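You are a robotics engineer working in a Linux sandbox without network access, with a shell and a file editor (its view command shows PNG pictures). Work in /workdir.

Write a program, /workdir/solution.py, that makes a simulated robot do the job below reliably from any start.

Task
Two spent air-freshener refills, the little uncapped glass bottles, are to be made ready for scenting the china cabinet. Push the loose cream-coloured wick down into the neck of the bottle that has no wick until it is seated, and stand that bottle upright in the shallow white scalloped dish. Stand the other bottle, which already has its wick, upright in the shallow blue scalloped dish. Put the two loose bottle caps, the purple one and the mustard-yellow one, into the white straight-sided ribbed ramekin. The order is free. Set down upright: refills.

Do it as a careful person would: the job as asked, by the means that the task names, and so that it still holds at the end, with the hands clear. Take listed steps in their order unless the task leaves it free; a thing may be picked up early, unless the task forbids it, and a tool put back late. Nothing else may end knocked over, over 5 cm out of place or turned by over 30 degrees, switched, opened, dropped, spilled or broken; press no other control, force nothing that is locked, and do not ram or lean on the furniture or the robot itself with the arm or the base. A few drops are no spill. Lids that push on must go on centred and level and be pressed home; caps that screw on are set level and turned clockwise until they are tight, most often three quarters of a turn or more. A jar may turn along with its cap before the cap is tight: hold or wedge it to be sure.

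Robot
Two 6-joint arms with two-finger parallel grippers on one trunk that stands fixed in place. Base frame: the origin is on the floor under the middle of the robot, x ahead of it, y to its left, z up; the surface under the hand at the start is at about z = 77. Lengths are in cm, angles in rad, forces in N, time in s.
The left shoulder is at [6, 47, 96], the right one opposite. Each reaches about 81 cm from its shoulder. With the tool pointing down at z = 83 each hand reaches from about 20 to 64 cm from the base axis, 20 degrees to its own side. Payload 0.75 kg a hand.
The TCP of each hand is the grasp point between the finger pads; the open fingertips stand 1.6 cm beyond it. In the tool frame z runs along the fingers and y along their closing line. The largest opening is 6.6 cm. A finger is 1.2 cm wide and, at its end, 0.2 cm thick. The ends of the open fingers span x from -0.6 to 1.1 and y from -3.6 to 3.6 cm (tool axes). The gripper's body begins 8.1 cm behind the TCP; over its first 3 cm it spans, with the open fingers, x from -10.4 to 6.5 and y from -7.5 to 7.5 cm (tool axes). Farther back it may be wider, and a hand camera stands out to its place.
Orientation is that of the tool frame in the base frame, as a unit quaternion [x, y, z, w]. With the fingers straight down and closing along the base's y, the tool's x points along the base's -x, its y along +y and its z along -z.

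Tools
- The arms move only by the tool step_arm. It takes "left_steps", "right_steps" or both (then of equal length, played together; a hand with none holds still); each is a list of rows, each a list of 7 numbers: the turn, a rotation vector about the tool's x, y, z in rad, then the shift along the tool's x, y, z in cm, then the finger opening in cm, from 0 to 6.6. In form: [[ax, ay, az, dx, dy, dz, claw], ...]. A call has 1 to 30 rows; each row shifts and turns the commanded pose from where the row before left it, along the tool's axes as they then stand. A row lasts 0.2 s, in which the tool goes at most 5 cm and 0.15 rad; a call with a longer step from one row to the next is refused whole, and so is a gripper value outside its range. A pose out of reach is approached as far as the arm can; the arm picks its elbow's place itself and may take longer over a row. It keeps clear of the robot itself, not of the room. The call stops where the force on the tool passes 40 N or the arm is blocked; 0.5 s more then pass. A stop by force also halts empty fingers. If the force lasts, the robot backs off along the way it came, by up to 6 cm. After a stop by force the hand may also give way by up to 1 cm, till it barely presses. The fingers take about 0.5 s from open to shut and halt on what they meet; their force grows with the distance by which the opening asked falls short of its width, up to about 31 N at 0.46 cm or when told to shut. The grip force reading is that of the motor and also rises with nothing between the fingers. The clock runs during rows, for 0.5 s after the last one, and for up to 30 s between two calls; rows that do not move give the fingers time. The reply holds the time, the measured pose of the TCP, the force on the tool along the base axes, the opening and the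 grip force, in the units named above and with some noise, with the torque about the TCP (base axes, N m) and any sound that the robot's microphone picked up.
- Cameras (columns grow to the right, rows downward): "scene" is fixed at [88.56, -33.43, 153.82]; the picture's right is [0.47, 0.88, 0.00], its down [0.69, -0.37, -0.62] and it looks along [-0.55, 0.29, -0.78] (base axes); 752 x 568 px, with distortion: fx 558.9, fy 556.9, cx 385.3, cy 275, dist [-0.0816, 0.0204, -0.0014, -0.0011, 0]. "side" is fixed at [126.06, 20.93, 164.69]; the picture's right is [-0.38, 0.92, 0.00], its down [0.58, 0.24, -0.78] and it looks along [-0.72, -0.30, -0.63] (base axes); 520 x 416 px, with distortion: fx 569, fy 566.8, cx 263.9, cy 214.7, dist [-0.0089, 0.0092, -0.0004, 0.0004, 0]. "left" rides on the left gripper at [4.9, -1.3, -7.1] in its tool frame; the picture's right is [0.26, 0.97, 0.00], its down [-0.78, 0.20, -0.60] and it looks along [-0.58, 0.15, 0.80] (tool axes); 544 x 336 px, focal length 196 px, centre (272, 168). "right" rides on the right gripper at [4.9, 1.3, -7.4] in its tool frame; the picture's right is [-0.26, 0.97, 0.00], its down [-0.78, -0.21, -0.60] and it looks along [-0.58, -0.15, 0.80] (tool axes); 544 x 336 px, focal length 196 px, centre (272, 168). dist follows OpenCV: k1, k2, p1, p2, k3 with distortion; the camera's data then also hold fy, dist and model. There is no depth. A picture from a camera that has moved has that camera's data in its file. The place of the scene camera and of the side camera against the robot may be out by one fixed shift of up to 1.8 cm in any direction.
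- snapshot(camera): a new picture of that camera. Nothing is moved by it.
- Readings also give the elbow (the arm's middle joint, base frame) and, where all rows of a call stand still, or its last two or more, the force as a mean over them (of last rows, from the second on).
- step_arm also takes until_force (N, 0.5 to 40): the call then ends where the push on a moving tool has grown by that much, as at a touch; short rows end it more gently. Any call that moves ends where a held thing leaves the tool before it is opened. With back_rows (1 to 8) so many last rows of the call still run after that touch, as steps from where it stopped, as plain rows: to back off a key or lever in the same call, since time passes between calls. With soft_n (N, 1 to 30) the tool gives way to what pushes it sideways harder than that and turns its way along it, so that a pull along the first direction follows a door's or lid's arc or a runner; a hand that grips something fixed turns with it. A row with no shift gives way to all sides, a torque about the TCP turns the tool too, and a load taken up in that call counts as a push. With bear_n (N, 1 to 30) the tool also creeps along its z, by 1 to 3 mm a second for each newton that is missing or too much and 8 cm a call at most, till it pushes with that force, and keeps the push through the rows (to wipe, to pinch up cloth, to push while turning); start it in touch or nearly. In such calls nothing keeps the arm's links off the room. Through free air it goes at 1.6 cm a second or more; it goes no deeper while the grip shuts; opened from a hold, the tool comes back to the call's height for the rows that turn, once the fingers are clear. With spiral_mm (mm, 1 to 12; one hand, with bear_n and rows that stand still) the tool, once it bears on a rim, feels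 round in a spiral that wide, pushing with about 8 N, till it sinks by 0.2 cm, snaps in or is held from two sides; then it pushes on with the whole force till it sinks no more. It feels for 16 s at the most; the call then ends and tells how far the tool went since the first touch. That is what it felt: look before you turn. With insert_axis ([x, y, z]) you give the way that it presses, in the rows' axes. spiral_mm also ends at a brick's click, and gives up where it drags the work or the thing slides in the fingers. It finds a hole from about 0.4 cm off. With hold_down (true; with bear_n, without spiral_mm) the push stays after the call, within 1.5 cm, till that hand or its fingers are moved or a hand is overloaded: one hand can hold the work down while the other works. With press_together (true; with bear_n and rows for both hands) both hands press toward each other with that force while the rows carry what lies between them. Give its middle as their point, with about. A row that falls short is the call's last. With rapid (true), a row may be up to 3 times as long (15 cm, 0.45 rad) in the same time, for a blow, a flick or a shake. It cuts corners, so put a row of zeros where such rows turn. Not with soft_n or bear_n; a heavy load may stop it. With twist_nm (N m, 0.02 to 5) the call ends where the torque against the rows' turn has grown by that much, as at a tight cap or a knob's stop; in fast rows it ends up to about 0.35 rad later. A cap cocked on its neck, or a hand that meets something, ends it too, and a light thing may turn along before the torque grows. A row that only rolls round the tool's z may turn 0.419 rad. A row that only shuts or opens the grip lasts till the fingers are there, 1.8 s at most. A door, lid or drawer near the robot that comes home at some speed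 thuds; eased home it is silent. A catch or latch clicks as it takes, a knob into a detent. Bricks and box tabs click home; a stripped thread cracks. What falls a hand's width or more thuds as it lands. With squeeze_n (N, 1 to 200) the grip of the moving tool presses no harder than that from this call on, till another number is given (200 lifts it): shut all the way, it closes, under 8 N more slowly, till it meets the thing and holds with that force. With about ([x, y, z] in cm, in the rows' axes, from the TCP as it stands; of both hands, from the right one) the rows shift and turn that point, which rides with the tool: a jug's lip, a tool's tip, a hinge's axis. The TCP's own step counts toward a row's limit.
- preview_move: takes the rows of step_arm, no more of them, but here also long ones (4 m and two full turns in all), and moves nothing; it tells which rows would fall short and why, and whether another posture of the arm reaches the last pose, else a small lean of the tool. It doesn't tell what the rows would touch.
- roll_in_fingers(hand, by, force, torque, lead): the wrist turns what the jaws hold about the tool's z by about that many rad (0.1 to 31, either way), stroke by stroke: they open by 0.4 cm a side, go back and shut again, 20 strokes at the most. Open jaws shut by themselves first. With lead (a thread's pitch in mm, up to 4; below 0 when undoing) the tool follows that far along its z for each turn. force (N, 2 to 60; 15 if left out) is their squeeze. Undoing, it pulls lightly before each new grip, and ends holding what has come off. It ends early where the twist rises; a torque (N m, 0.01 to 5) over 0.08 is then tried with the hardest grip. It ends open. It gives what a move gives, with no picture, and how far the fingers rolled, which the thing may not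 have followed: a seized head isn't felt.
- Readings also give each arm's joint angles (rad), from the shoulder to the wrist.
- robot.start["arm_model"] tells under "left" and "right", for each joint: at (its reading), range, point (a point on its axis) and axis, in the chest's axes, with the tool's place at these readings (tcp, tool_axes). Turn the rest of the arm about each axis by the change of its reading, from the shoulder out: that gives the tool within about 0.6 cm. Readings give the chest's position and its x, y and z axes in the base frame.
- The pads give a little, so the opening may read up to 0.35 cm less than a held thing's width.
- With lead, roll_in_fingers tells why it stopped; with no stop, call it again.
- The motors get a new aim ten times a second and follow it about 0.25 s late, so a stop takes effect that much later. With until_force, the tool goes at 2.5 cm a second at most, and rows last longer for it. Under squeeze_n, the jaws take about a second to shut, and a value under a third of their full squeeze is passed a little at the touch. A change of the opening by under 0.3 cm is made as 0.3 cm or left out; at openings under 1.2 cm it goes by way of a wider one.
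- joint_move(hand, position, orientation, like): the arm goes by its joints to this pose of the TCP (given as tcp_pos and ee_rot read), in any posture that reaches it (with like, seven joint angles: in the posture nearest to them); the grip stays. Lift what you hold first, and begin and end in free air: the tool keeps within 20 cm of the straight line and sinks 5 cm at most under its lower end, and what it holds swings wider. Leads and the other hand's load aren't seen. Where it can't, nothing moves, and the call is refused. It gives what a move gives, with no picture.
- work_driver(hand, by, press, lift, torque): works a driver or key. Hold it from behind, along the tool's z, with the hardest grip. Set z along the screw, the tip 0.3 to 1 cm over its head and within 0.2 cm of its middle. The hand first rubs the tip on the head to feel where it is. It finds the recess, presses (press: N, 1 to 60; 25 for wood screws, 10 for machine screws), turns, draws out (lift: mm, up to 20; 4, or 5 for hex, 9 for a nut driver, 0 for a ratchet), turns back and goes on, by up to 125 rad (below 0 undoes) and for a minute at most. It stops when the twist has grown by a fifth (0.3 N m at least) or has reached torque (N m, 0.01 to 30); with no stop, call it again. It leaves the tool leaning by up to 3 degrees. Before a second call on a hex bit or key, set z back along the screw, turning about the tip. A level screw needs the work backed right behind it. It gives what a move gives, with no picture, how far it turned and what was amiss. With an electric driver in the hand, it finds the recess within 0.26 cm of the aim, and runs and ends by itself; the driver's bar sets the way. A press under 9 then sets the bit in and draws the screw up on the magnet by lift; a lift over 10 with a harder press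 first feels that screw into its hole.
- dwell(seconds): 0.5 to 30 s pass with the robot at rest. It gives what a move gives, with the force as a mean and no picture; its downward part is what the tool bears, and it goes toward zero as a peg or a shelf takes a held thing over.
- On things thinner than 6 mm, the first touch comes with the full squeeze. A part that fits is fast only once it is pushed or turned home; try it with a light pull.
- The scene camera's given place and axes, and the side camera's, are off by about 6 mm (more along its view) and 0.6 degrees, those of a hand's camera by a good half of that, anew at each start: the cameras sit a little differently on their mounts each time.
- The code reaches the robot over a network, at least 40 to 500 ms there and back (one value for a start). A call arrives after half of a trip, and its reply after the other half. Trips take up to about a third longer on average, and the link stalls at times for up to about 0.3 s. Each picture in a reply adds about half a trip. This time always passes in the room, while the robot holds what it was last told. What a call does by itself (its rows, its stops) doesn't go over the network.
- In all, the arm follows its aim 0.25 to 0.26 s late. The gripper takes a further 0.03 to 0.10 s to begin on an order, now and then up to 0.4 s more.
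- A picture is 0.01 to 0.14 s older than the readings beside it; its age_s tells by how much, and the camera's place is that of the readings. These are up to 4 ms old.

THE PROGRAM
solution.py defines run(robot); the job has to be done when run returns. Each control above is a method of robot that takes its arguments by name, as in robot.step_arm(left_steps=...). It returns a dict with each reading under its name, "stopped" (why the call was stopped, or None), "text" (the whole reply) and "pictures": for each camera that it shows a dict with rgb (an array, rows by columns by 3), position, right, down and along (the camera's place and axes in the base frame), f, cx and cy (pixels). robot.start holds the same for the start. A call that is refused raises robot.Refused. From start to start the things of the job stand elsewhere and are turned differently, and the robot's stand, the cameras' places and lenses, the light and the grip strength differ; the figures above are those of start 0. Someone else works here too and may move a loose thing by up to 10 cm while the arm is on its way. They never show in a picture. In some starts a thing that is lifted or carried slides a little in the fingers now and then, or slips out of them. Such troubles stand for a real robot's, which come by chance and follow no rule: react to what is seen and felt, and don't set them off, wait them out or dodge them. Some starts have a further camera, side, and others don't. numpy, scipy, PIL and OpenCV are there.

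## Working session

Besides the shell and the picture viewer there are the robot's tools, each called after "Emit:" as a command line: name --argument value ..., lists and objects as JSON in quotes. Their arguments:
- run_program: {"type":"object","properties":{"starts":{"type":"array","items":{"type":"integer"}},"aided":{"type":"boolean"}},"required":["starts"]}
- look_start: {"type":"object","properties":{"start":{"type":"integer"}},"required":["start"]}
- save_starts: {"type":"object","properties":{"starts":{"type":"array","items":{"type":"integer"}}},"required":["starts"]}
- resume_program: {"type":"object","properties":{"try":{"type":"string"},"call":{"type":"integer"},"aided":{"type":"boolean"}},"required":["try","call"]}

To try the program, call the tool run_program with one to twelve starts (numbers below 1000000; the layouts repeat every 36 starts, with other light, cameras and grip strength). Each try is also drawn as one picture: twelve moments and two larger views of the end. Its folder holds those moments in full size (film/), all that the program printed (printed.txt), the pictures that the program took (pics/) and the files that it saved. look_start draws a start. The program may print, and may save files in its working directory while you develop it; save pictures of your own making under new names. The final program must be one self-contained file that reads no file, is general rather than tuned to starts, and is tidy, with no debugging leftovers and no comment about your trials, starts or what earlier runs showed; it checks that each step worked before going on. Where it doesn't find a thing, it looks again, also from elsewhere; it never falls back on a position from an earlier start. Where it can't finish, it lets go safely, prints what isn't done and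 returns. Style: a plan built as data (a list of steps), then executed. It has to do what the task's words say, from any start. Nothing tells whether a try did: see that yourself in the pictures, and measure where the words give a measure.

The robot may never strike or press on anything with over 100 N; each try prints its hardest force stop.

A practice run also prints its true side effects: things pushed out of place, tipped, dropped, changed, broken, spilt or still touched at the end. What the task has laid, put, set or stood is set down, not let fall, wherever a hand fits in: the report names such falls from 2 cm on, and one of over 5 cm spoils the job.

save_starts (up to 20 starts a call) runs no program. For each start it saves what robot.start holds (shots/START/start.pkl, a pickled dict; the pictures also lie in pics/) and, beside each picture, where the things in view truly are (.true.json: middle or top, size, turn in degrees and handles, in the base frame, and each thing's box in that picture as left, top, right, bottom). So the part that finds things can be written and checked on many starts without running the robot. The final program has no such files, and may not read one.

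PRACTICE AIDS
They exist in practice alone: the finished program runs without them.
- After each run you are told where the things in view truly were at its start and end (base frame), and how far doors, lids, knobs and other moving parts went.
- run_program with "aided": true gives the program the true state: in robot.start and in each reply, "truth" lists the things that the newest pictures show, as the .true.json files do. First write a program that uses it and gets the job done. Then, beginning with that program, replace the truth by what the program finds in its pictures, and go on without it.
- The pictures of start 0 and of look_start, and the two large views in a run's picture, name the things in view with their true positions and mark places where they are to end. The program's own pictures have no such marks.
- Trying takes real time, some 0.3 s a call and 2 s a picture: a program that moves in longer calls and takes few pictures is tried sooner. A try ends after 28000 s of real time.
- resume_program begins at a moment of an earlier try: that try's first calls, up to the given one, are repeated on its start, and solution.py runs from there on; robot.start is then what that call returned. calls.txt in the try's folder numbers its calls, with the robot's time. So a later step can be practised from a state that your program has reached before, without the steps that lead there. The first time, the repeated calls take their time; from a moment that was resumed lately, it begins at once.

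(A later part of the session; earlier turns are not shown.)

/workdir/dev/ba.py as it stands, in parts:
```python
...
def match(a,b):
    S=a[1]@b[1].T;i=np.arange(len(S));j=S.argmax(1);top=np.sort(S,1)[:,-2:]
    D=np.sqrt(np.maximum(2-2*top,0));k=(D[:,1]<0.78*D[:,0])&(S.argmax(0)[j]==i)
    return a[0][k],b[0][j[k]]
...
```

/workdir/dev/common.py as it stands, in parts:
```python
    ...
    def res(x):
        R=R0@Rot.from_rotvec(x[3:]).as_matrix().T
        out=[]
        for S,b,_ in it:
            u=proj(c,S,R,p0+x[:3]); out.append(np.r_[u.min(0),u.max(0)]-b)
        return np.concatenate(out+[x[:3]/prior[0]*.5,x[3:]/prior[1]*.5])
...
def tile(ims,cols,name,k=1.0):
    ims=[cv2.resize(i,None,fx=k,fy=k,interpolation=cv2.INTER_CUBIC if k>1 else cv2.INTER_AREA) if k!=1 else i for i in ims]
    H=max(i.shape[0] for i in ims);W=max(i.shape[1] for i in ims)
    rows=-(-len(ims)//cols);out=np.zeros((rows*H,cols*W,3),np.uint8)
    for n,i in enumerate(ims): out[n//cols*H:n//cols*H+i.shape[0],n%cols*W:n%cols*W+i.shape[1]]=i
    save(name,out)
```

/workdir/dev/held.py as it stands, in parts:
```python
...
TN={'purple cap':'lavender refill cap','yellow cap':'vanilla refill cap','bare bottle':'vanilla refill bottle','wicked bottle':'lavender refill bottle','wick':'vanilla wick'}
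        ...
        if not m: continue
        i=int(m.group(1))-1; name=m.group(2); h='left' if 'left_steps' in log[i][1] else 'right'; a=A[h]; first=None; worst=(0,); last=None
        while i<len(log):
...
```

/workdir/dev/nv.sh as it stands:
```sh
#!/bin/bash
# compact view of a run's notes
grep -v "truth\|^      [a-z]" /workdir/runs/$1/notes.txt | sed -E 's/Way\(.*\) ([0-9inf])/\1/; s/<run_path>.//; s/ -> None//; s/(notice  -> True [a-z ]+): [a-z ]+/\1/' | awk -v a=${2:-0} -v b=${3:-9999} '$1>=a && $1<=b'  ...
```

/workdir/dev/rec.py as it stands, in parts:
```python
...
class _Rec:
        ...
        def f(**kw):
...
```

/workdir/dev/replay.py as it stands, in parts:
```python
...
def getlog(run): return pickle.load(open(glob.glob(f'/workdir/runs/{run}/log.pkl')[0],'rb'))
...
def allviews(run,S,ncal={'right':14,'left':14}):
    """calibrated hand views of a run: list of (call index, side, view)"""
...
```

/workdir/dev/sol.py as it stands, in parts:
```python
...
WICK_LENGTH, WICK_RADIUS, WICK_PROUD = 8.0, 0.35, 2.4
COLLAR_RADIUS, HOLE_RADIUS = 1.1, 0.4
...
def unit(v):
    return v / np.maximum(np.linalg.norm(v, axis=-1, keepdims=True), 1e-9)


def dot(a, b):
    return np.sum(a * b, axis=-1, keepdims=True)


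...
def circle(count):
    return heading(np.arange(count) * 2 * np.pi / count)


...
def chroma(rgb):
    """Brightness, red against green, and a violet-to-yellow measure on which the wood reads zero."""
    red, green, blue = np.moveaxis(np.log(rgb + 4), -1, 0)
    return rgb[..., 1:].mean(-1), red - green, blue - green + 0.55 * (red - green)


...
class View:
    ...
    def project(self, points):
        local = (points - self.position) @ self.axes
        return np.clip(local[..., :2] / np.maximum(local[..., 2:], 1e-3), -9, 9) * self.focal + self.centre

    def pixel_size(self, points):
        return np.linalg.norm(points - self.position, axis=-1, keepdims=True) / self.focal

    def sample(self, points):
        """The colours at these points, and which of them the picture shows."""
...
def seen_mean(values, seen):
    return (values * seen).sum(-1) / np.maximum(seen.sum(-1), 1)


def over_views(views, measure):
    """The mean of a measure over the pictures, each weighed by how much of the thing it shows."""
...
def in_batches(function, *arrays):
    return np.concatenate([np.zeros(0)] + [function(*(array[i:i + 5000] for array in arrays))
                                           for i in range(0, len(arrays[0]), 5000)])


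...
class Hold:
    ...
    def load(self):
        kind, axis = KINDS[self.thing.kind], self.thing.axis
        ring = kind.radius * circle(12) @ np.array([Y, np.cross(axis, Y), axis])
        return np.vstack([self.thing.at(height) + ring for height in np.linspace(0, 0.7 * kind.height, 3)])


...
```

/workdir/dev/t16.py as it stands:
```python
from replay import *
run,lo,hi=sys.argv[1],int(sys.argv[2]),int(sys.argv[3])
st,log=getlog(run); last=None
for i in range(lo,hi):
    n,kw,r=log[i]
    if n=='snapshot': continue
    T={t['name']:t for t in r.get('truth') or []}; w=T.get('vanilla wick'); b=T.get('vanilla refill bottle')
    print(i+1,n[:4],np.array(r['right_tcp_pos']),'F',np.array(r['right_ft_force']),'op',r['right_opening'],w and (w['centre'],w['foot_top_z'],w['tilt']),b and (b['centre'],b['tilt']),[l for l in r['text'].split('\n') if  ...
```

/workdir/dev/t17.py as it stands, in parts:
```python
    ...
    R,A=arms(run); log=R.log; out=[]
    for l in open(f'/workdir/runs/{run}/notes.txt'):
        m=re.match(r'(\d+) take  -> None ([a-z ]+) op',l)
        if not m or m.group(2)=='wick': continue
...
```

Emit:
resume_program --try "014_start18" --call 269 --aided true

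```text
start 18: the program ran to its end; ended at 619 s after 147 calls; force stops 0; side effects: none; picture: runs/016_start18/film.png
truly, at the start (base frame, cm): vanilla refill bottle middle [41.9, -26.1, 80.0], turned 108.0 degrees; white scent dish middle [54.6, -30.1, 78.0], turned 115.0 degrees; lavender refill bottle middle [41.0, -14.0, 80.0], turned 180.0 degrees; blue scent dish middle [35.7, -1.0, 78.0], turned 164.0 degrees; lavender refill cap middle [28.4, -19.0, 79.0], turned -13.0 degrees; ramekin middle [52.1, 5.0, 79.3], turned -180.0 degrees; vanilla refill cap middle [64.8, -21.7, 79.0], turned -79.0 degrees; lavender wick middle [41.0, -14.0, 81.5], turned 180.0 degrees; vanilla wick middle [34.0, -20.0, 77.3], turned 180.0 degrees; polish lid middle [65.0, -4.0, 80.3], turned -90.0 degrees; warmer switch middle [51.5, -58.1, 79.3], turned to -12.0 degrees (shut -12.0, open 12.0); silver polish tub middle [65.0, -4.0, 78.8], turned -90.0 degrees; polishing sponge middle [63.5, 10.0, 78.6]
truly, at the end (base frame, cm): vanilla refill bottle middle [41.9, -26.0, 80.0], turned 110.0 degrees; white scent dish middle [54.6, -30.1, 78.0], turned 115.0 degrees; lavender refill bottle middle [35.8, -0.7, 80.4], turned -164.0 degrees; blue scent dish middle [35.7, -1.0, 78.0], turned 164.0 degrees; lavender refill cap middle [53.8, 6.2, 79.8], turned -62.0 degrees; ramekin middle [52.2, 4.8, 79.3], turned 177.0 degrees; vanilla refill cap middle [51.7, 3.9, 79.8], turned -38.0 degrees; vanilla wick middle [41.9, -26.0, 81.5], turned -129.0 degrees; lavender wick middle [35.8, -0.7, 81.9], turned -164.0 degrees; warmer switch middle [51.5, -58.1, 79.3], turned to -12.0 degrees (shut -12.0, open 12.0); polish lid middle [65.0, -4.0,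 80.3], turned -90.0 degrees; silver polish tub middle [65.0, -4.0, 78.8], turned -90.0 degrees; candle warmer middle [58.2, -58.0, 78.7], turned 180.0 degrees; cedar candle lid middle [79.0, -31.0, 84.7], turned -95.0 degrees; serving spoon middle [51.0, 37.0, 78.1], turned -92.0 degrees; cedar jar candle middle [79.0, -31.0, 81.0], turned -95.0 degrees
truly, parts that move: warmer switch turns from -12 (shut) to 12 (open) degrees: -12 at the start, -12 to -12 on the way, -12 at the end; lamp button slides from 0 (shut) to 4 (open) mm: -0 at the start, -0 to -0 on the way, -0 at the end
aborted
```

```bash
cd /workdir/dev; ./nv.sh 016_start18 0 999 220; python t16.py 016_start18 132 143 | cut -c1-200
```

```text
1 grip 6.6 6.60 [ 41.56 -27.75  90.55] true wick [42.1, -26.1, 81.4] t9 bottle [41.9, -26.1, 80.0] t0
49 calibrate  [-0.   -0.34  0.02 -0.66  0.8  -2.25] [-0.29  0.23 -0.46]
49 survey right unseen set()
52 notice  -> True bare bottle[ 41.82 -26.11  77.31] sc 0.80 proud
54 grip 0.0 0.00 [ 42.48 -25.6   89.85] true wick [42.1, -26.1, 81.4] t9 bottle [41.9, -26.1, 80.0] t0
67 lower True r 42 left 1.11 xy [0.27 0.05] Fz 12.6 short -10 -15 -9 -3 -7 -8 -8 0 2 -0 1 28 56
76 grip 6.6 6.60 [ 41.89 -25.91  91.08] true wick [42.1, -26.2, 81.4] t8 bottle [41.9, -26.1, 80.0] t0
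76 press  -> False true wick [42.1, -26.2, 81.4] t8 bottle [41.9, -26.1, 80.0] t0
80 notice  -> True bare bottle[ 41.97 -26.28  77.31] sc 0.88 proud
90 lower False r 42 left -0.03 xy [0.02 0.09] Fz 5.4 short -8 -3 -1 -0 6 -11 -10 -6 -3
91 grip 0.0 4.06 [ 41.95 -26.24  80.69] true wick [42.1, -26.1, 81.4] t8 bottle [42.0, -26.0, 80.1] t0
92 grip 6.6 6.56 [ 42.01 -26.3   80.66] true wick [42.1, -26.0, 81.4] t8 bottle [42.0, -26.0, 80.0] t0
96 lower False r 41 left -0.02 xy [-0.1   0.09] Fz 5.8 short 6 5 -2
97 grip 0.0 0.48 [ 41.82 -26.36  85.34] true wick [42.1, -26.2, 81.4] t8 bottle [42.0, -26.1, 80.1] t1
98 grip 6.6 6.60 [ 41.78 -26.33  85.31] true wick [42.1, -26.0, 81.4] t8 bottle [41.9, -26.0, 80.0] t0
99 straighten  true wick [42.1, -26.0, 81.4] t8 bottle [41.9, -26.0, 80.0] t0
102 notice  -> True bare bottle[ 41.87 -26.02  77.31] sc 0.78 proud
112 lower False r 42 left -0.06 xy [ 0.04 -0.03] Fz 6.0 short -5 -6 2 -7 -2 3 3 -13 -6
113 grip 0.0 3.93 [ 41.86 -26.12  80.64] true wick [42.1, -26.1, 81.4] t8 bottle [41.9, -26.0, 80.1] t0
114 grip 6.6 6.60 [ 41.86 -26.16  80.57] true wick [42.1, -26.1, 81.4] t8 bottle [41.9, -26.0, 80.0] t0
118 lower False r 42 left -0.01 xy [ 0.11 -0.06] Fz 5.2 short -5 -9 -1
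119 grip 0.0 0.49 [ 41.87 -26.13  85.29] true wick [42.0, -26.1, 81.4] t1 bottle [41.9, -26.0, 80.0] t0
120 grip 6.6 6.54 [ 41.82 -26.14  85.28] true wick [41.9, -26.1, 81.4] t1 bottle [41.9, -26.0, 80.0] t0
121 straighten  true wick [41.9, -26.1, 81.4] t1 bottle [41.9, -26.0, 80.0] t0
124 notice  -> True bare bottle[ 41.85 -26.04  77.31] sc 0.84 proud
126 grip 0.0 0.00 [ 42.5  -25.59  89.77] true wick [41.9, -26.1, 81.4] t1 bottle [41.9, -26.0, 80.0] t0
138 lower True r 42 left 1.17 xy [0.2  0.01] Fz 8.0 short -10 -4 -3 -3 -3 -0 -12 -3 -2 -12 7 34
140   !! step_arm ['heard: snap']
144 grip 6.6 6.60 [ 41.84 -25.74  91.01] true wick [41.9, -26.0, 81.5] t0 bottle [41.9, -26.0, 80.0] t0
144 press  -> True true wick [41.9, -26.0, 81.5] t0 bottle [41.9, -26.0, 80.0] t0
147 notice  -> True bare bottle[ 41.86 -26.07  77.31] sc 0.87 proud
147 press_home  seated True true wick [41.9, -26.0, 81.5] t0 bottle [41.9, -26.0, 80.0] t0
147 wall 264 from 4419
133 step [ 42.37 -25.83  87.47] F [2.  2.1 5.3] op 0.0 ([41.9, -26.1, 81.4], [77.4, 85.4], 1) ([41.9, -26.0, 80.0], 0) []
134 step [ 42.31 -25.89  87.28] F [3.1 2.6 6. ] op 0.0 ([41.9, -26.1, 81.4], [77.4, 85.4], 1) ([41.9, -26.0, 80.0], 0) []
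135 step [ 42.2  -25.94  87.  ] F [3.3 1.4 4.7] op 0.0 ([41.9, -26.1, 81.4], [77.4, 85.4], 1) ([41.9, -26.0, 80.0], 0) []
136 step [ 42.24 -26.09  86.62] F [2.2 1.4 5.2] op 0.0 ([41.9, -26.1, 81.4], [77.4, 85.4], 1) ([41.9, -26.0, 80.0], 0) []
137 step [ 42.29 -26.06  86.53] F [0.4 1.5 7.1] op 0.0 ([41.9, -26.1, 81.4], [77.4, 85.4], 1) ([41.9, -26.0, 80.0], 0) []
138 step [ 42.28 -26.07  86.52] F [3.5 1.6 8. ] op 0.0 ([41.9, -26.1, 81.4], [77.4, 85.4], 1) ([41.9, -26.0, 80.0], 0) []
139 step [ 42.33 -26.05  86.49] F [ 3.   2.2 10.8] op 0.0 ([42.0, -26.1, 81.4], [77.4, 85.4], 1) ([41.9, -26.0, 80.0], 0) []
140 step [ 42.31 -25.99  86.48] F [ 1.8  1.  15.4] op 0.0 ([42.0, -26.0, 81.4], [77.4, 85.4], 2) ([41.9, -26.0, 80.0], 0) ['heard: snap']
141 dwel [ 42.31 -26.    86.48] F [ 1.1  1.5 15.1] op 0.0 ([42.0, -26.0, 81.4], [77.4, 85.4], 2) ([41.9, -26.0, 80.0], 0) []
142 step [ 42.28 -25.92  87.23] F [-0.3 -2.3 -9.8] op 0.0 ([41.9, -26.0, 81.5], [77.5, 85.5], 0) ([41.9, -26.0, 80.0], 0) []
143 step [ 42.21 -25.89  90.73] F [-1.7  1.2 -9.9] op 0.0 ([41.9, -26.0, 81.5], [77.5, 85.5], 0) ([41.9, -26.0, 80.0], 0) []
```

```bash
cd /workdir/dev; cat pics.py; tail -30 ../runs/013_start33/notes.txt | cut -c1-150; python - <<'EOF'
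from replay import *
for run in ('013_start33','013_start5','012_start9'):
    st,log=getlog(run); print(run,[i for i,l in enumerate(log) if l[0]=='snapshot'][-32:])
    for n,kw,r in log[::-1]:
        T=[t for t in r.get('truth') or [] if 'bottle' in t['name']]
        if len(T)==2: print(T); break
EOF
```

```text
from replay import *
import cv2
run=sys.argv[1]; lo,hi=int(sys.argv[2]),int(sys.argv[3]); k=float(sys.argv[4]) if len(sys.argv)>4 else 0.8
st,log=getlog(run); ims=[]
for c in range(lo,min(hi,len(log))):
    if log[c][0]=='snapshot':
        im=np.ascontiguousarray(list(log[c][2]['pictures'].values())[0]['rgb'][::-1,::-1]); cv2.putText(im,str(c),(3,20),0,.7,(0,255,0),2); ims.append(im)
tile(ims[:12],3 if len(ims)<10 else 4,'c.png',k)
383       truth vanilla wick [47.4, -29.6, 86.5] 43
384       truth vanilla refill bottle [47.8, -28.7, 85.2] 43
384       truth vanilla wick [47.4, -29.6, 86.1] 43
385       truth vanilla refill bottle [47.9, -28.7, 84.8] 43
385       truth vanilla wick [47.5, -29.6, 85.7] 43
386       truth vanilla refill bottle [47.9, -28.7, 84.4] 43
386       truth vanilla wick [47.5, -29.6, 85.3] 43
387       truth vanilla refill bottle [47.9, -28.7, 84.1] 43
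387       truth vanilla wick [47.6, -29.6, 85.0] 43
388       truth vanilla refill bottle [48.0, -28.7, 83.7] 43
388       truth vanilla wick [47.6, -29.6, 84.6] 43
389       truth vanilla refill bottle [48.1, -28.7, 83.4] 43
389       truth vanilla wick [47.7, -29.6, 84.3] 43
390       truth vanilla refill bottle [48.1, -28.7, 83.0] 43
390       truth vanilla wick [47.7, -29.6, 83.9] 43
391       truth vanilla refill bottle [48.1, -28.7, 82.5] 43
391       truth vanilla wick [47.7, -29.6, 83.5] 43
392       truth vanilla refill bottle [48.1, -28.7, 82.2] 43
392       truth vanilla wick [47.7, -29.6, 83.2] 43
393       truth vanilla refill bottle [48.1, -28.7, 81.7] 43
393       truth vanilla wick [47.7, -29.6, 82.7] 43
394       truth vanilla wick [47.7, -29.6, 82.4] 43
395       truth vanilla refill bottle [48.1, -28.7, 81.0] 43
395       truth vanilla wick [47.7, -29.6, 82.0] 43
396       truth vanilla refill bottle [48.0, -28.8, 80.6] 43
396       truth vanilla wick [47.7, -29.7, 81.5] 43
398 lower True r 46 left 2.82 xy [0.57 1.35] Fz 14.4 short 40 47 47 46 53 53 58 62 54 63 55 67 63 60 79 118
399       truth vanilla refill bottle [46.9, -32.1, 78.9] 109
399       truth vanilla wick [46.4, -33.3, 78.3] 101
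454 wall 1128 from 9359
013_start33 [207, 212, 229, 234, 251, 256, 275, 309, 313, 316, 333, 353, 356, 360, 363, 381, 402, 405, 409, 412, 415, 418, 421, 424, 427, 430, 433, 439, 442, 447, 450, 453]
[{'name': 'vanilla refill bottle', 'centre': [46.9, -32.1, 78.9], 'size': [4.2, 4.1, 6.1], 'yaw': 143.0, 'tilt': 109, 'foot_top_z': [75.2, 82.6]}, {'name': 'lavender refill bottle', 'centre': [39.1, -14.9, 78.9], 'size': [4.2, 4.1, 6.1], 'yaw': 135.0, 'tilt': 107, 'foot_top_z': [75.5, 82.3]}]
013_start5 [96, 113, 117, 120, 123, 127, 140, 174, 178, 181, 198, 220, 223, 227, 230, 248, 270, 273, 277, 280, 283, 286, 289, 292, 295, 298, 301, 307, 310, 315, 318, 321]
[{'name': 'vanilla refill bottle', 'centre': [42.5, -33.0, 78.9], 'size': [4.2, 4.1, 6.1], 'yaw': 167.0, 'tilt': 108, 'foot_top_z': [76.0, 81.8]}, {'name': 'lavender refill bottle', 'centre': [39.3, -17.6, 78.9], 'size': [4.2, 4.1, 6.1], 'yaw': 138.0, 'tilt': 107, 'foot_top_z': [75.5, 82.3]}]
012_start9 [177, 187, 190, 193, 196, 199, 202, 205, 208, 211, 216, 219, 224, 227, 230, 235, 238, 241, 244, 247, 250, 253, 256, 259, 264, 267, 272, 275, 278, 282, 285, 288]
[{'name': 'vanilla refill bottle', 'centre': [46.4, -29.3, 80.0], 'size': [4.2, 4.1, 6.1], 'yaw': 156.0, 'tilt': 0, 'foot_top_z': [77.0, 83.1]}, {'name': 'lavender refill bottle', 'centre': [43.4, 13.9, 79.8], 'size': [4.2, 4.1, 6.1], 'yaw': 147.0, 'tilt': 82, 'foot_top_z': [77.3, 82.3]}]
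```

```bash
cd /workdir/dev; python - <<'EOF'
from replay import *
import cv2
ims=[]
for run,cs in (('013_start33',[360,363,402,405,412,430,450]),('013_start5',[227,270,273,292]),('012_start9',[177,193,196,199,244])):
    st,log=getlog(run)
    for c in cs:
        im=np.ascontiguousarray(list(log[c][2]['pictures'].values())[0]['rgb'][::-1,::-1]); cv2.putText(im,run[-2:]+' '+str(c),(3,20),0,.7,(0,255,0),2); ims.append(im)
tile(ims,4,'c.png',1)
EOF
```

```text
(no output)
```

View /workdir/view/c.png

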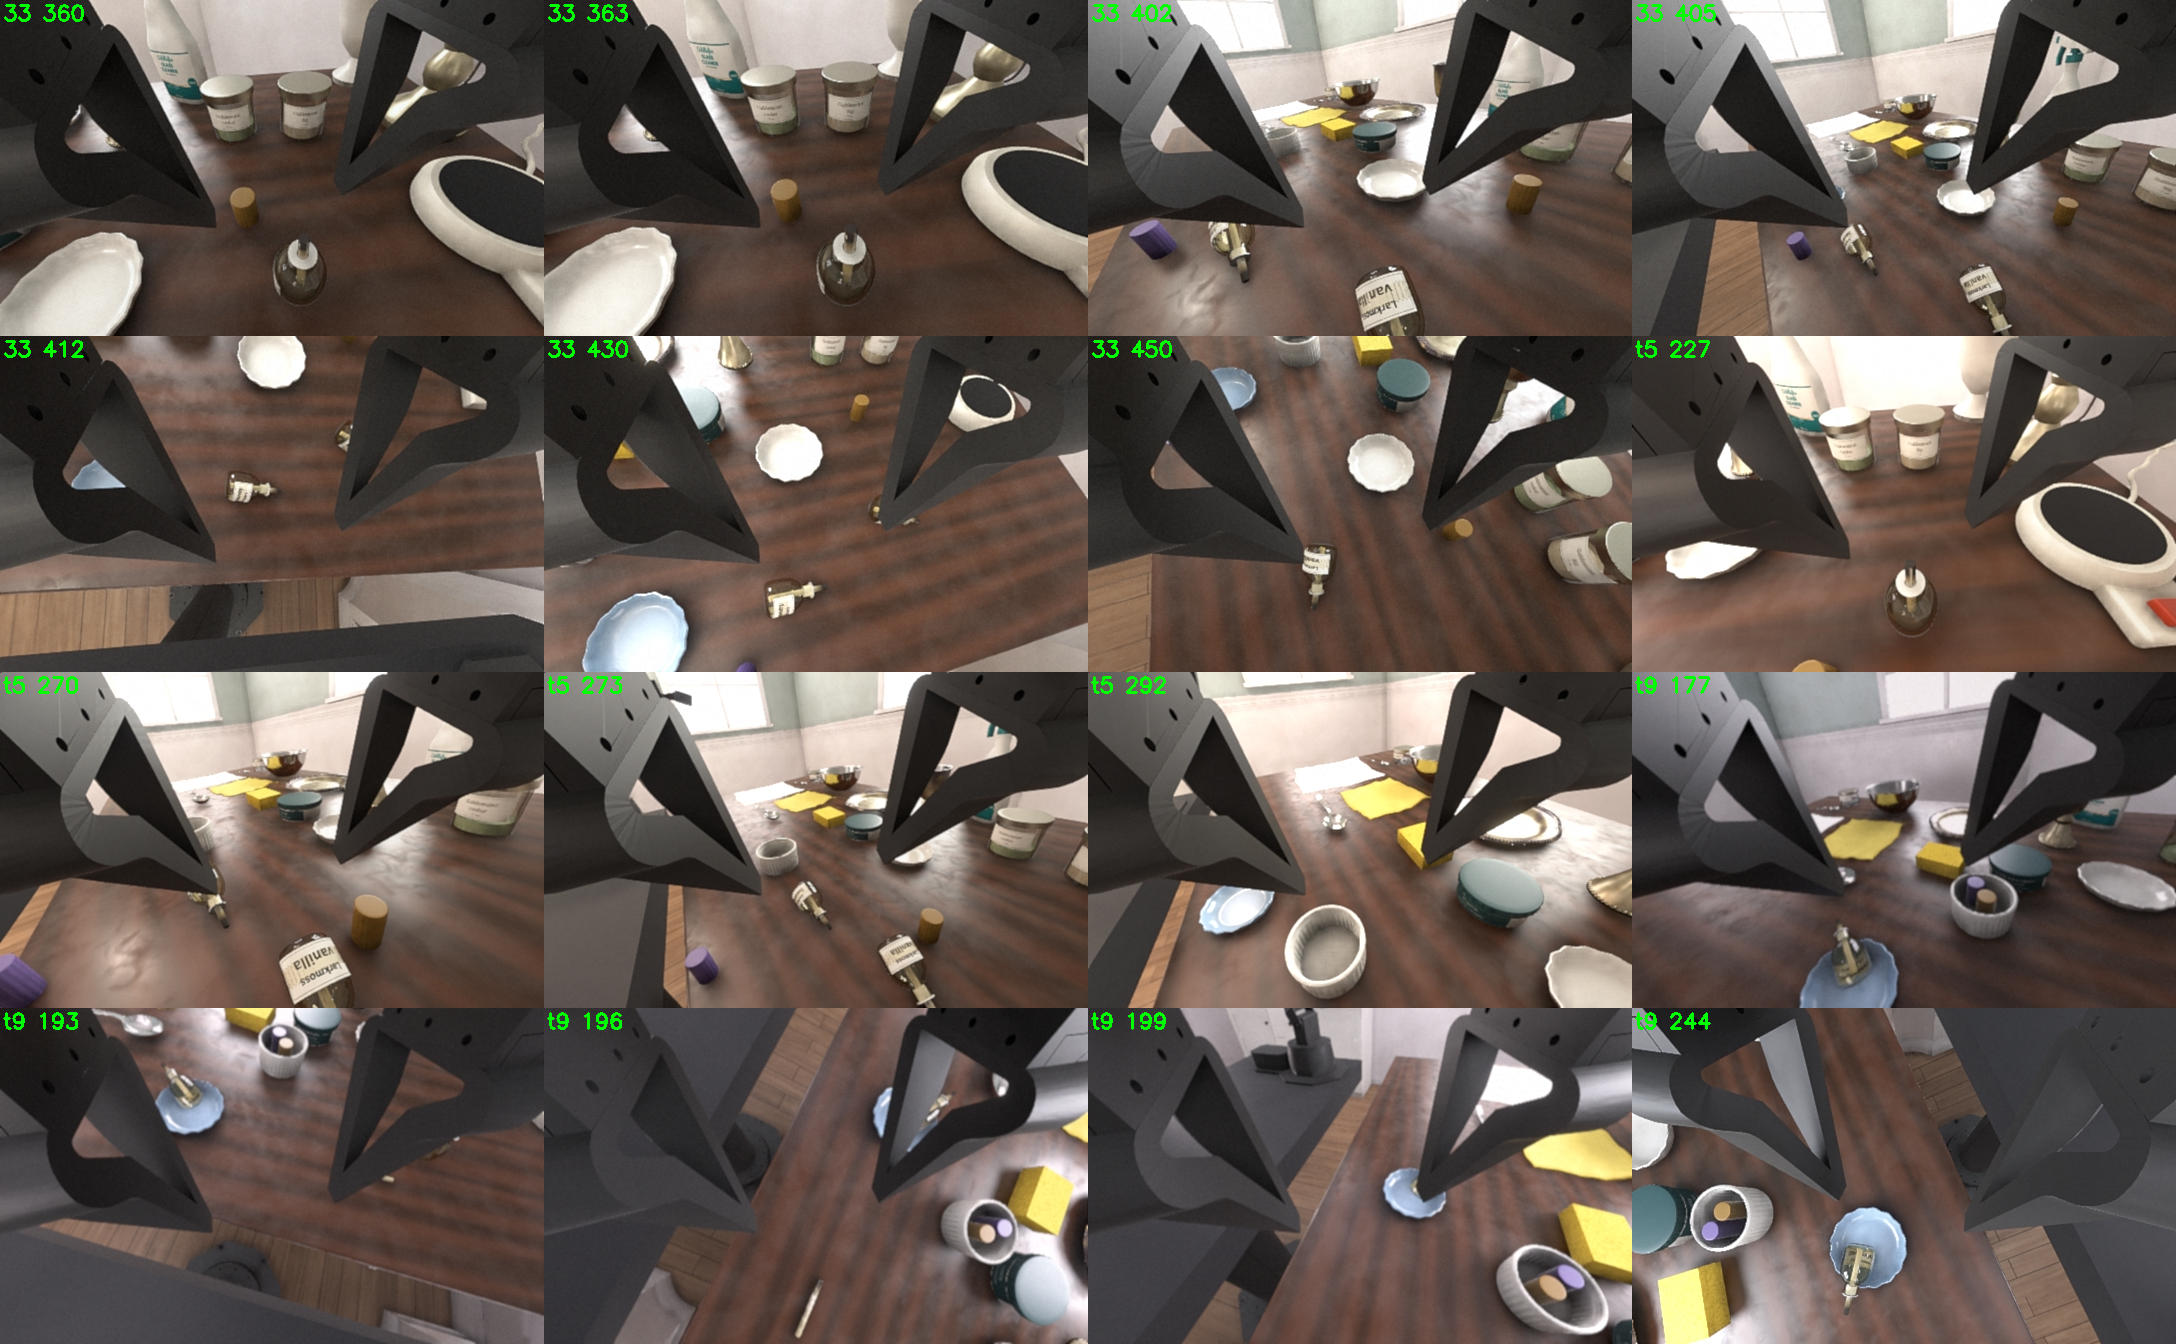

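```bash
cd /workdir/dev; python - <<'EOF'
from replay import *
import cv2,re
ims=[]
for run in ('014_start8','014_start13','014_start15','014_start17','014_start18','012_start9','011_start5'):
    st,log=getlog(run)
    for l in open(f'/workdir/runs/{run}/notes.txt'):
        m=re.match(r'(\d+) take  -> None ([a-z ]+) op',l)
        if m and 'bottle' in m.group(2):
            c=int(m.group(1))
            while c<len(log) and log[c][0]!='snapshot': c+=1
            if c>=len(log): continue
            im=np.ascontiguousarray(list(log[c][2]['pictures'].values())[0]['rgb'][::-1,::-1]); cv2.putText(im,run[2:]+' '+str(c),(3,20),0,.7,(0,255,0),2); ims.append(im)
print(len(ims)); tile(ims[:12],4,'c.png',1)
EOF
```

```text
13
```

View /workdir/view/c.png

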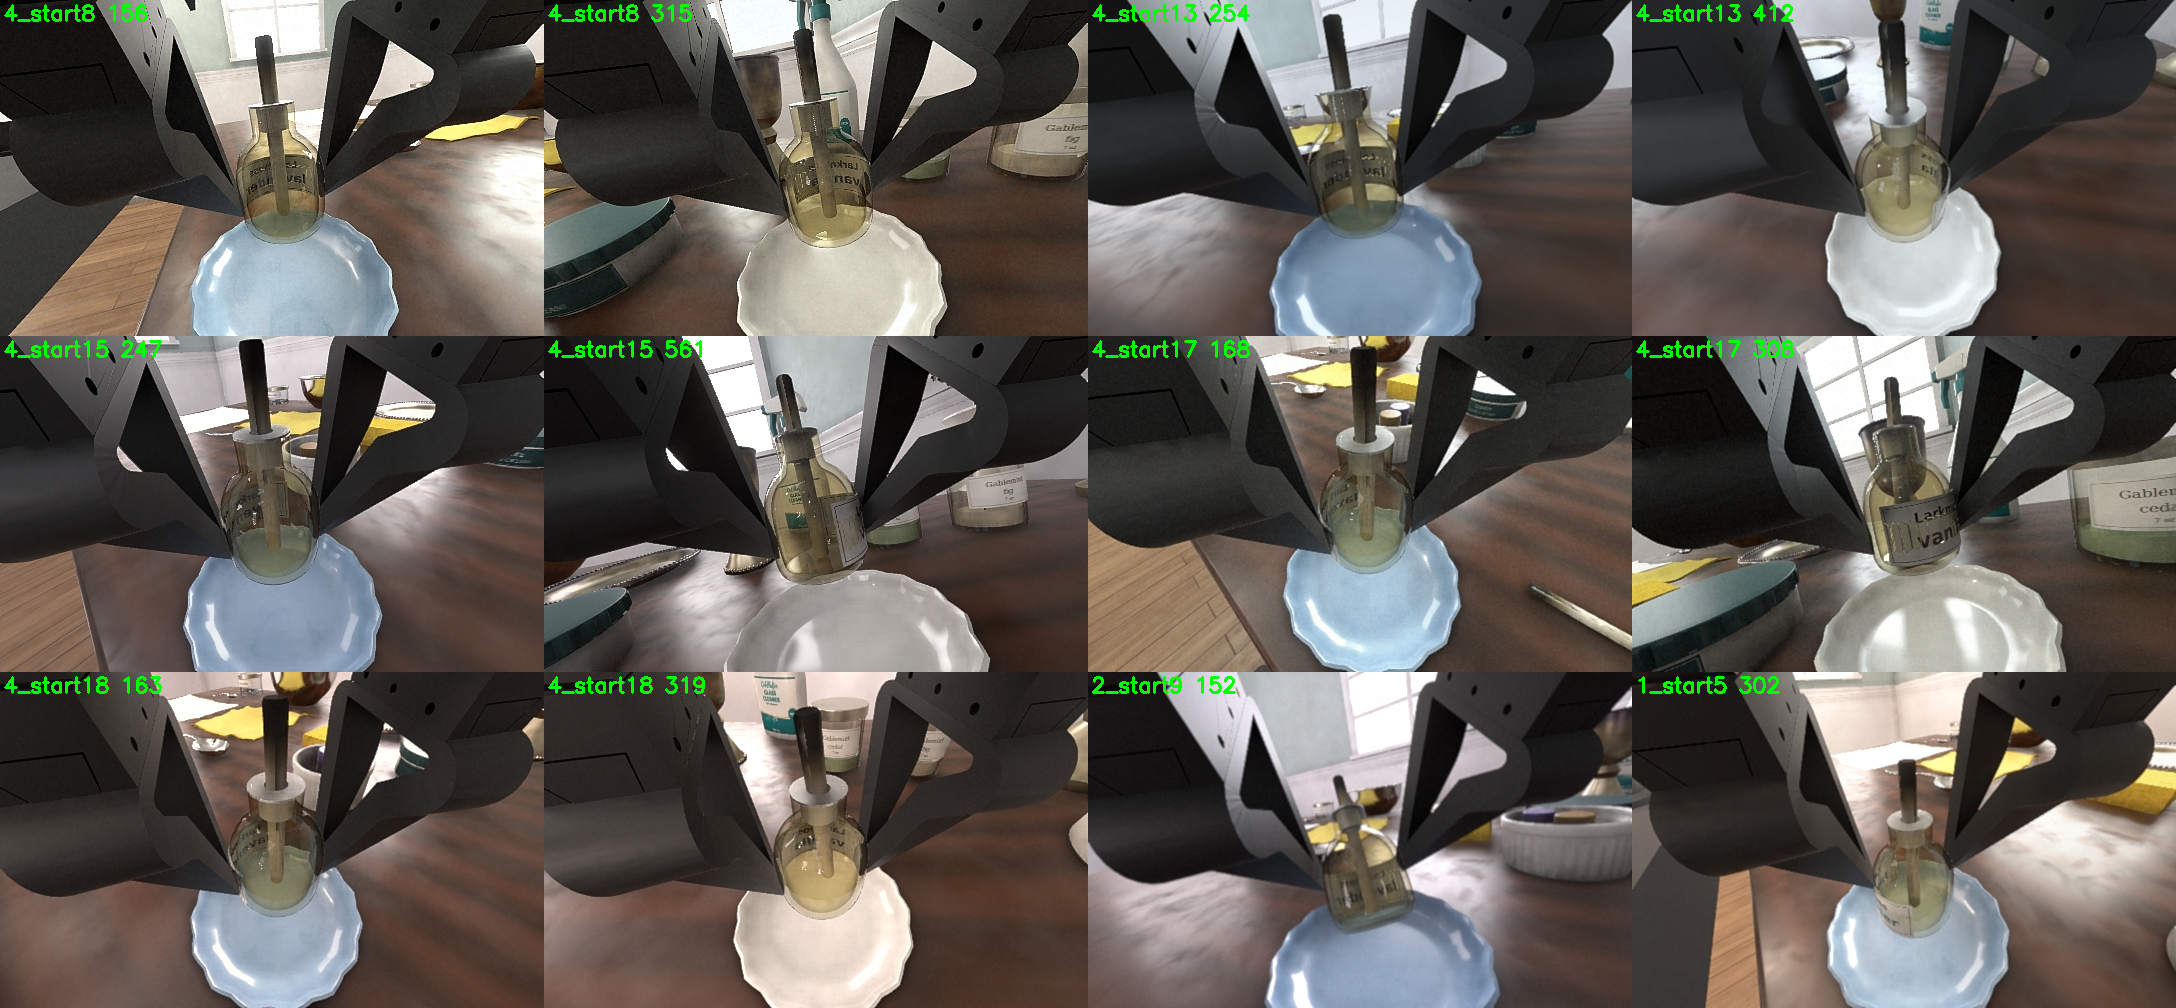

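```bash
cd /workdir/dev; cat > g1.py <<'EOF'
import numpy as np
from sol import *

# Lines on a bottle: where its walls are seen edge-on (height, radius, slope), and its rims (height, radius).
GLASS_WALLS = np.array([(0.6, 2.05, 0), (1.3, 2.05, 0), (2.0, 2.05, 0), (2.7, 2.05, 0), (3.4, 2.0, -0.15), (4.0, 1.78, -0.55),
                        (4.5, 1.38, -1.0), (5.5, 1.05, 0), (5.4, 0.72, 0), (5.75, 0.72, 0)])
WICK_WALLS = np.array([(height, WICK_RADIUS, 0) for height in (3.2, 4.0, 4.7, 6.6, 7.0, 7.4, 7.8, 8.2)])
RIMS = ((0.1, 1.9), (6.05, COLLAR_RADIUS), (6.1 + WICK_PROUD, WICK_RADIUS))

def bottle_lines(view, foot, axis, wicked):
    foot, axis = foot[:, None], axis[:, None]
    lengthwise = dot(view.position - foot, axis)
    sight = view.position - foot - axis * lengthwise + 1e-6 * X
    near = unit(sight); side = np.cross(axis, near)
    height, radius, slope = (np.vstack([GLASS_WALLS, WICK_WALLS]) if wicked else GLASS_WALLS).T[..., None]
    graze = np.arccos(np.clip((radius + slope * (lengthwise - height)) / dot(sight, near), -1, 1))
    parts = []
    for angle in (graze, -graze):
        out = near * np.cos(angle) + side * np.sin(angle)
        parts.append((foot + axis * height + radius * out, axis + slope * out))
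    for (height, radius), count in zip(RIMS, (10, 14, 6 * wicked)):
        angle = (np.arange(count)[:, None] + 0.5) * 2 * np.pi / max(count, 1)
        out = near * np.cos(angle) + side * np.sin(angle)
        parts.append((foot + axis * height + radius * out, np.cross(axis, out)))
    return (np.concatenate(part, 1) for part in zip(*parts))

def difference(first, second):
    first, second = chroma(first), chroma(second)
    return np.tanh(np.hypot((first[0] - second[0]) / (first[0] + second[0] + 20), (first[2] - second[2])) / SC[0])
SC=[0.15]
def glass_support(views, foot, axis, wicked, slack=0.0):
    def measure(view):
        points, along = bottle_lines(view, foot, axis, wicked)
        ray = unit(points - view.position)
        across = unit(np.cross(along, ray))
        reach = np.maximum(1.5 * view.pixel_size(points), slack)
        (a, sa), (b, sb), (c, _), (d, _) = (view.sample(points + reach * way) for way in (across, -across, np.cross(ray, across), np.cross(across, ray)))
        return seen_mean(difference(a, b) - difference(c, d), sa & sb), sa & sb
    return over_views(views, measure)

def draw(view, foot, axis, wicked, k=4, half=None):
    pts, _ = bottle_lines(view, foot[None], axis[None], wicked)
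    uv = view.project(pts[0]); c = view.project(foot + axis * 4)
    half = half or int(5.5 / view.pixel_size(foot + axis * 4)[0]); k = 200 / half
    M = np.array([[-k, 0, 200 + k * c[0]], [0, -k, 200 + k * c[1]]])
    im = cv2.warpAffine(np.clip(view.rgb,0,255).astype(np.uint8), M, (400, 400), flags=cv2.INTER_CUBIC)
    for p in uv @ M[:, :2].T + M[:, 2]: cv2.circle(im, (int(p[0]), int(p[1])), 1, (255, 0, 0), -1)
    return im
EOF
cat > t19.py <<'EOF'
"""collect held-bottle pictures with their nominal and true poses"""
from held import *
import pickle
D=[]
for run in sys.argv[1:]:
    A,V,R=allviews(run,S); log=R.log; VI={i:(h,v) for i,h,v in V}
    for l in open(f'/workdir/runs/{run}/notes.txt'):
        m=re.match(r'(\d+) take  -> None ([a-z ]+) op \S+ foot \[(.*?)\]',l)
        if not m or 'bottle' not in m.group(2): continue
        i=int(m.group(1))-1; name=m.group(2); h='left' if 'left_steps' in log[i][1] else 'right'; a=A[h]
        a.reading=log[i-1][2]; axis=unit=S.unit((a.axes.T@S.Z)*[1,0,1]); foot=np.array([float(x) for x in m.group(3).split()])
        while i<len(log):
            n,kw,r=log[i]
            if n=='step_arm' and h+'_steps' in kw and kw[h+'_steps'][-1][6]>0: break
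            if n=='snapshot':
                T={t['name']:t for t in log[i-1][2]['truth']}; t=T.get(TN[name]); w=T.get(TN[name].split()[0]+' wick')
                wicked=bool(t and w and np.linalg.norm(np.subtract(t['centre'],w['centre']))<2)
                D.append(dict(run=run,call=i,view=VI[i][1],foot=foot,axis=axis,wicked=wicked,truth=t,wick=w))
            i+=1
    if run in ('013_start33','013_start5','012_start9') or run.startswith('014'):
        pickle.dump([(i,h,v) for i,h,v in V],open(f'/tmp/views_{run}.pkl','wb'))
pickle.dump(D,open('/tmp/heldviews.pkl','wb')); print(len(D))
EOF
time python t19.py 014_start{8,13,15,16,17,18} 012_start{1,10,11,12,33,9} 011_start5 013_start{33,5} 2>&1 | tail -3
cat > t20.py <<'EOF'
from g1 import *
import pickle,sys
sys.path.insert(0,'/workdir')
from common import tile
D=pickle.load(open('/tmp/heldviews.pkl','rb')); ims=[]
for d in D[:24:2]:
    tcp,axes=d['view'].hand
    ims.append(draw(d['view'],tcp+axes@d['foot'],axes@d['axis'],d['wicked']))
tile(ims,4,'c.png',1)
EOF
python t20.py
```

```text
24
real	1m24.751s
user	1m45.630s
sys	0m4.244s
```

View /workdir/view/c.png

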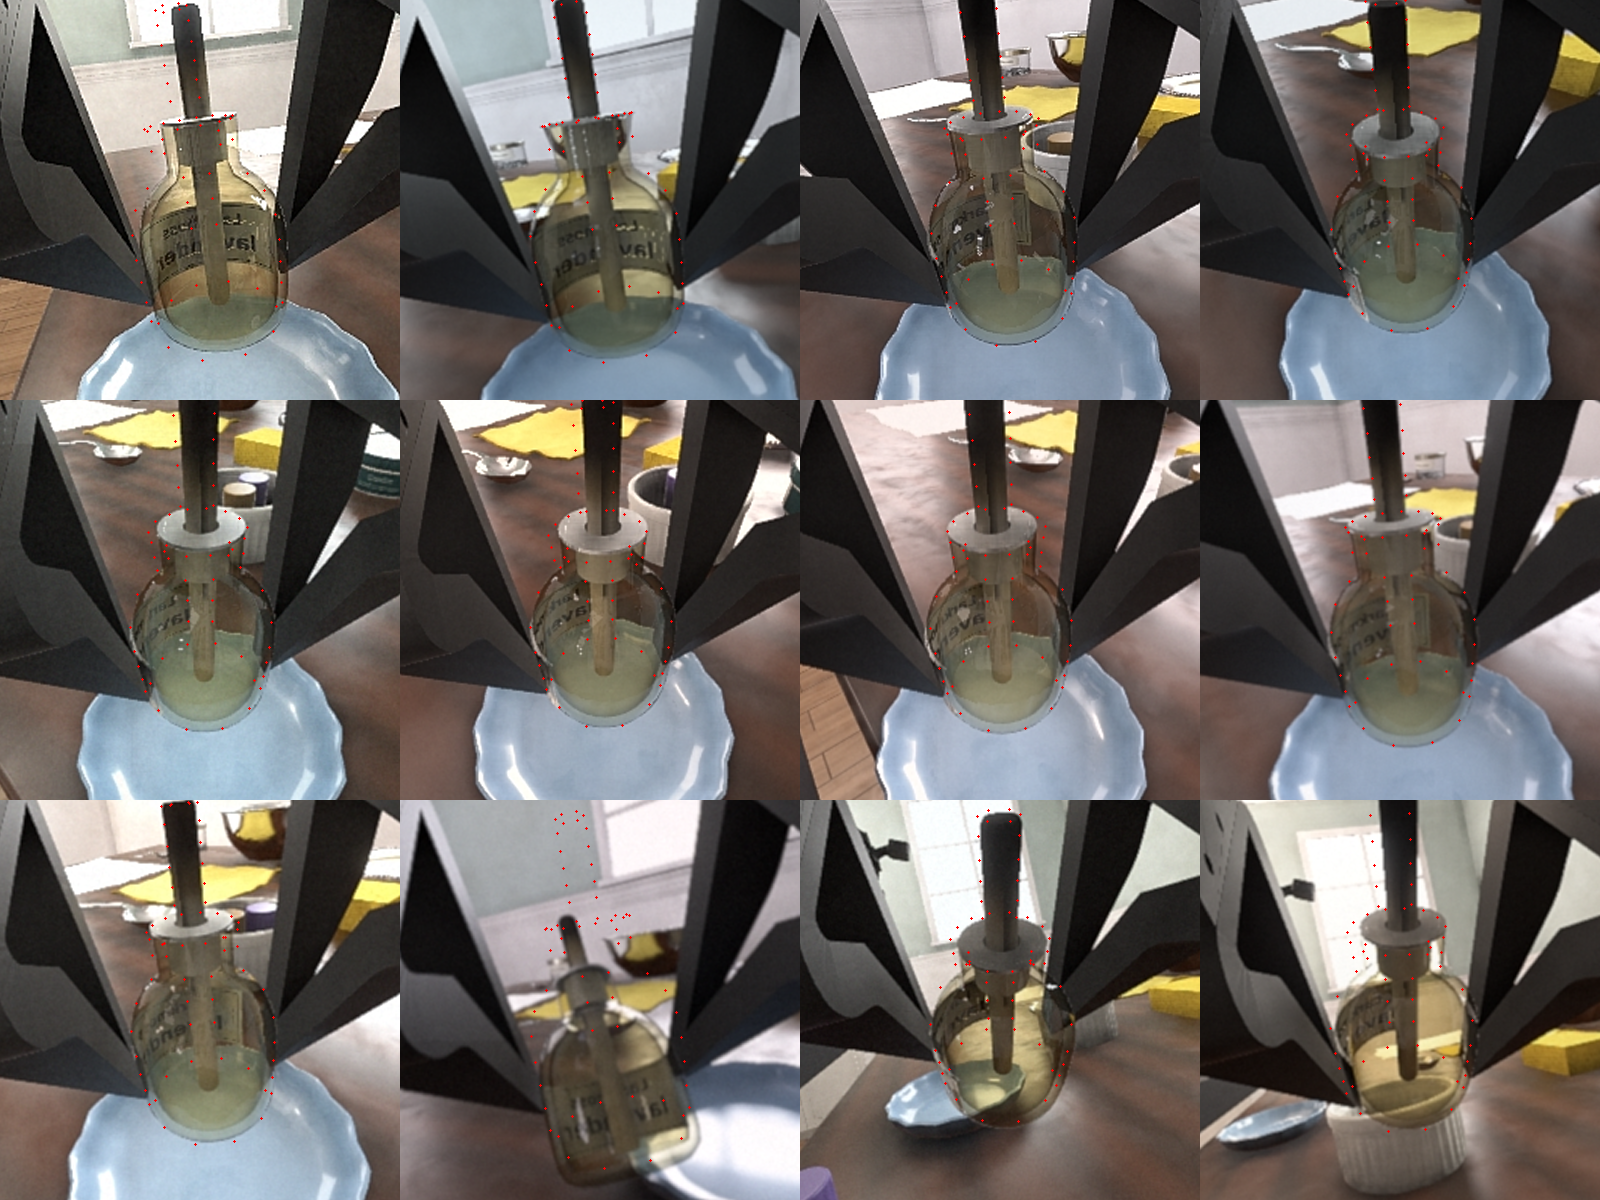

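```bash
cd /workdir/dev; cat > t21.py <<'EOF'
from g1 import *
import g1,pickle,sys,time
sys.path.insert(0,'/workdir')
from common import tile
np.set_printoptions(suppress=True,precision=2,linewidth=200)
D=pickle.load(open('/tmp/heldviews.pkl','rb')); ims=[]
def climb(score, x, scales, steps=(0.2,0.1,0.05)):
    moves=np.array(list(product((0,-1,1),repeat=len(x))))*scales
    for step in np.repeat(steps,4):
        s=score(x+step*moves,step); x=x+step*moves[s.argmax()]
    return x,s.max()
def fit(view,foot,axis,wicked):
    tcp,axes=view.hand; mid=foot+axis*4.5; t0=np.arctan2(-axis[0],-axis[2])
    def poses(x):
        a=-np.stack([np.sin(t0+x[:,3]),x[:,4],np.cos(t0+x[:,3])],1)
        return tcp+(mid+x[:,:3]-4.5*a)@axes.T, a@axes.T
    def score(x,slack):
        return in_batches(lambda f,a:glass_support([view],f,a,wicked,slack),*poses(x))-0.3*x[:,4]**2*10-0.05*x[:,1]**2
    g=np.array(list(product(np.arange(-2.4,2.5,.3),(-.25,0,.25),np.arange(-1.5,3.1,.3),np.arange(-.75,.76,.15),(0,))))
    s=score(g,0.25); res=[]
    for k in range(4):
        b=s.argmax(); res.append(climb(score,g[b],np.array([1,1,1,.4,.1]))); s[np.linalg.norm((g-g[b])*[1,1,1,3,0],axis=1)<0.8]=-1
    nom=climb(score,np.zeros(5),np.array([1,1,1,.4,.1]))
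    x,sc=max(res+[nom],key=lambda r:r[1])
    return x,sc,nom,poses(x[None])
for d in D:
    t=time.time(); x,sc,nom,(f,a)=fit(d['view'],d['foot'],d['axis'],d['wicked'])
    print(d['run'],d['call'],d['wicked'],'x',x[:3],'piv %.0f'%np.degrees(x[3]),'sc %.2f'%sc,'| nom',nom[0][:3],'%.0f %.2f'%(np.degrees(nom[0][3]),nom[1]),'| tilt est %.0f true'%np.degrees(np.arccos(a[0,2]/np.linalg.norm(a[0]))),d['truth']['tilt'],'%.1fs'%(time.time()-t))
    ims.append(draw(d['view'],f[0],a[0],d['wicked']))
tile(ims,6,'c.png',0.8)
EOF
python t21.py
```

```text
014_start8 156 True x [-0.45 -0.35  0.3 ] piv -1 sc 0.44 | nom [ 0.  -0.2  0. ] -11 0.37 | tilt est 1 true 0 1.2s
014_start8 315 True x [-0.3 -0.2  0.1] piv -2 sc 0.42 | nom [-0.3 -0.2  0.1] -2 0.42 | tilt est 2 true 1 1.2s
014_start13 254 True x [-1.3 -0.2  0.7] piv 0 sc 0.43 | nom [ 0.15  0.05 -0.15] 2 0.39 | tilt est 1 true 0 1.4s
014_start13 412 True x [-0.2   0.05  0.1 ] piv 2 sc 0.31 | nom [-0.2   0.05  0.1 ] 2 0.31 | tilt est 3 true 0 1.1s
014_start15 247 True x [-0.75 -0.1  -0.25] piv 10 sc 0.36 | nom [ 0.1   0.05 -0.3 ] -2 0.33 | tilt est 10 true 0 1.2s
014_start15 561 True x [-0.05  0.05  0.05] piv -3 sc 0.35 | nom [-0.3   0.05  0.25] 7 0.31 | tilt est 4 true 1 1.1s
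014_start16 155 True x [-0.25 -0.05  0.2 ] piv 2 sc 0.38 | nom [-0.05  0.   -0.2 ] -3 0.27 | tilt est 2 true 1 1.1s
014_start16 315 True x [-0.15 -0.05 -0.05] piv 2 sc 0.41 | nom [-0.15 -0.05 -0.05] 2 0.41 | tilt est 3 true 0 1.1s
014_start17 168 True x [-0.4  -0.2   0.15] piv 0 sc 0.41 | nom [-0.45 -0.2   0.2 ] 1 0.40 | tilt est 0 true 1 1.1s
014_start17 308 True x [-0.1  -0.3   0.05] piv 3 sc 0.31 | nom [-0.1  -0.3   0.05] 3 0.31 | tilt est 3 true 1 1.1s
014_start18 163 True x [-0.45 -0.2   0.15] piv 0 sc 0.42 | nom [-0.45 -0.2   0.15] 0 0.42 | tilt est 1 true 1 1.1s
014_start18 319 True x [ 1.8  -0.1  -1.05] piv -27 sc 0.28 | nom [0.1  0.05 0.35] -2 0.22 | tilt est 27 true 0 1.1s
012_start1 241 True x [-0.2   0.05  0.  ] piv 4 sc 0.43 | nom [-0.4  0.   0.1] 3 0.38 | tilt est 4 true 0 1.1s
012_start10 280 True x [-0.35  0.    0.05] piv 0 sc 0.37 | nom [-0.35  0.    0.05] 0 0.37 | tilt est 1 true 1 1.1s
012_start11 237 True x [-0.3  0.   0. ] piv -1 sc 0.40 | nom [-0.3  0.   0. ] -1 0.40 | tilt est 2 true 0 1.1s
012_start12 262 True x [-0.4  -0.15  0.25] piv 1 sc 0.35 | nom [-0.4  -0.15  0.25] 1 0.35 | tilt est 2 true 0 1.1s
012_start33 237 True x [-0.45 -0.05  0.05] piv -1 sc 0.35 | nom [-0.45 -0.05  0.05] -1 0.35 | tilt est 1 true 0 1.1s
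012_start9 152 True x [-0.    0.05  1.9 ] piv 38 sc 0.33 | nom [ 0.4  -0.1   0.15] -2 0.18 | tilt est 39 true 32 1.1s
012_start9 155 True x [-1.25 -0.15  3.2 ] piv 32 sc 0.32 | nom [-0.15 -0.05 -0.75] -8 0.21 | tilt est 32 true 32 1.1s
011_start5 302 True x [ 0.25 -0.05 -1.15] piv 13 sc 0.25 | nom [ 0.75 -0.15  0.25] -16 0.21 | tilt est 14 true 1 1.1s
013_start33 333 True x [ 0.05 -0.05  0.1 ] piv 2 sc 0.38 | nom [ 0.1  -0.05  0.  ] 2 0.38 | tilt est 41 true 43 1.1s
013_start33 381 True x [-0.05 -0.15  0.05] piv 1 sc 0.46 | nom [-0.05 -0.15  0.05] 1 0.46 | tilt est 41 true 43 1.1s
013_start5 198 True x [-0.2  -0.2   0.05] piv 2 sc 0.42 | nom [-0.2  -0.2   0.05] 2 0.42 | tilt est 41 true 43 1.1s
013_start5 248 True x [ 0.25 -0.15 -0.2 ] piv 1 sc 0.42 | nom [ 0.05 -0.15 -0.15] 0 0.41 | tilt est 42 true 43 1.1s
```

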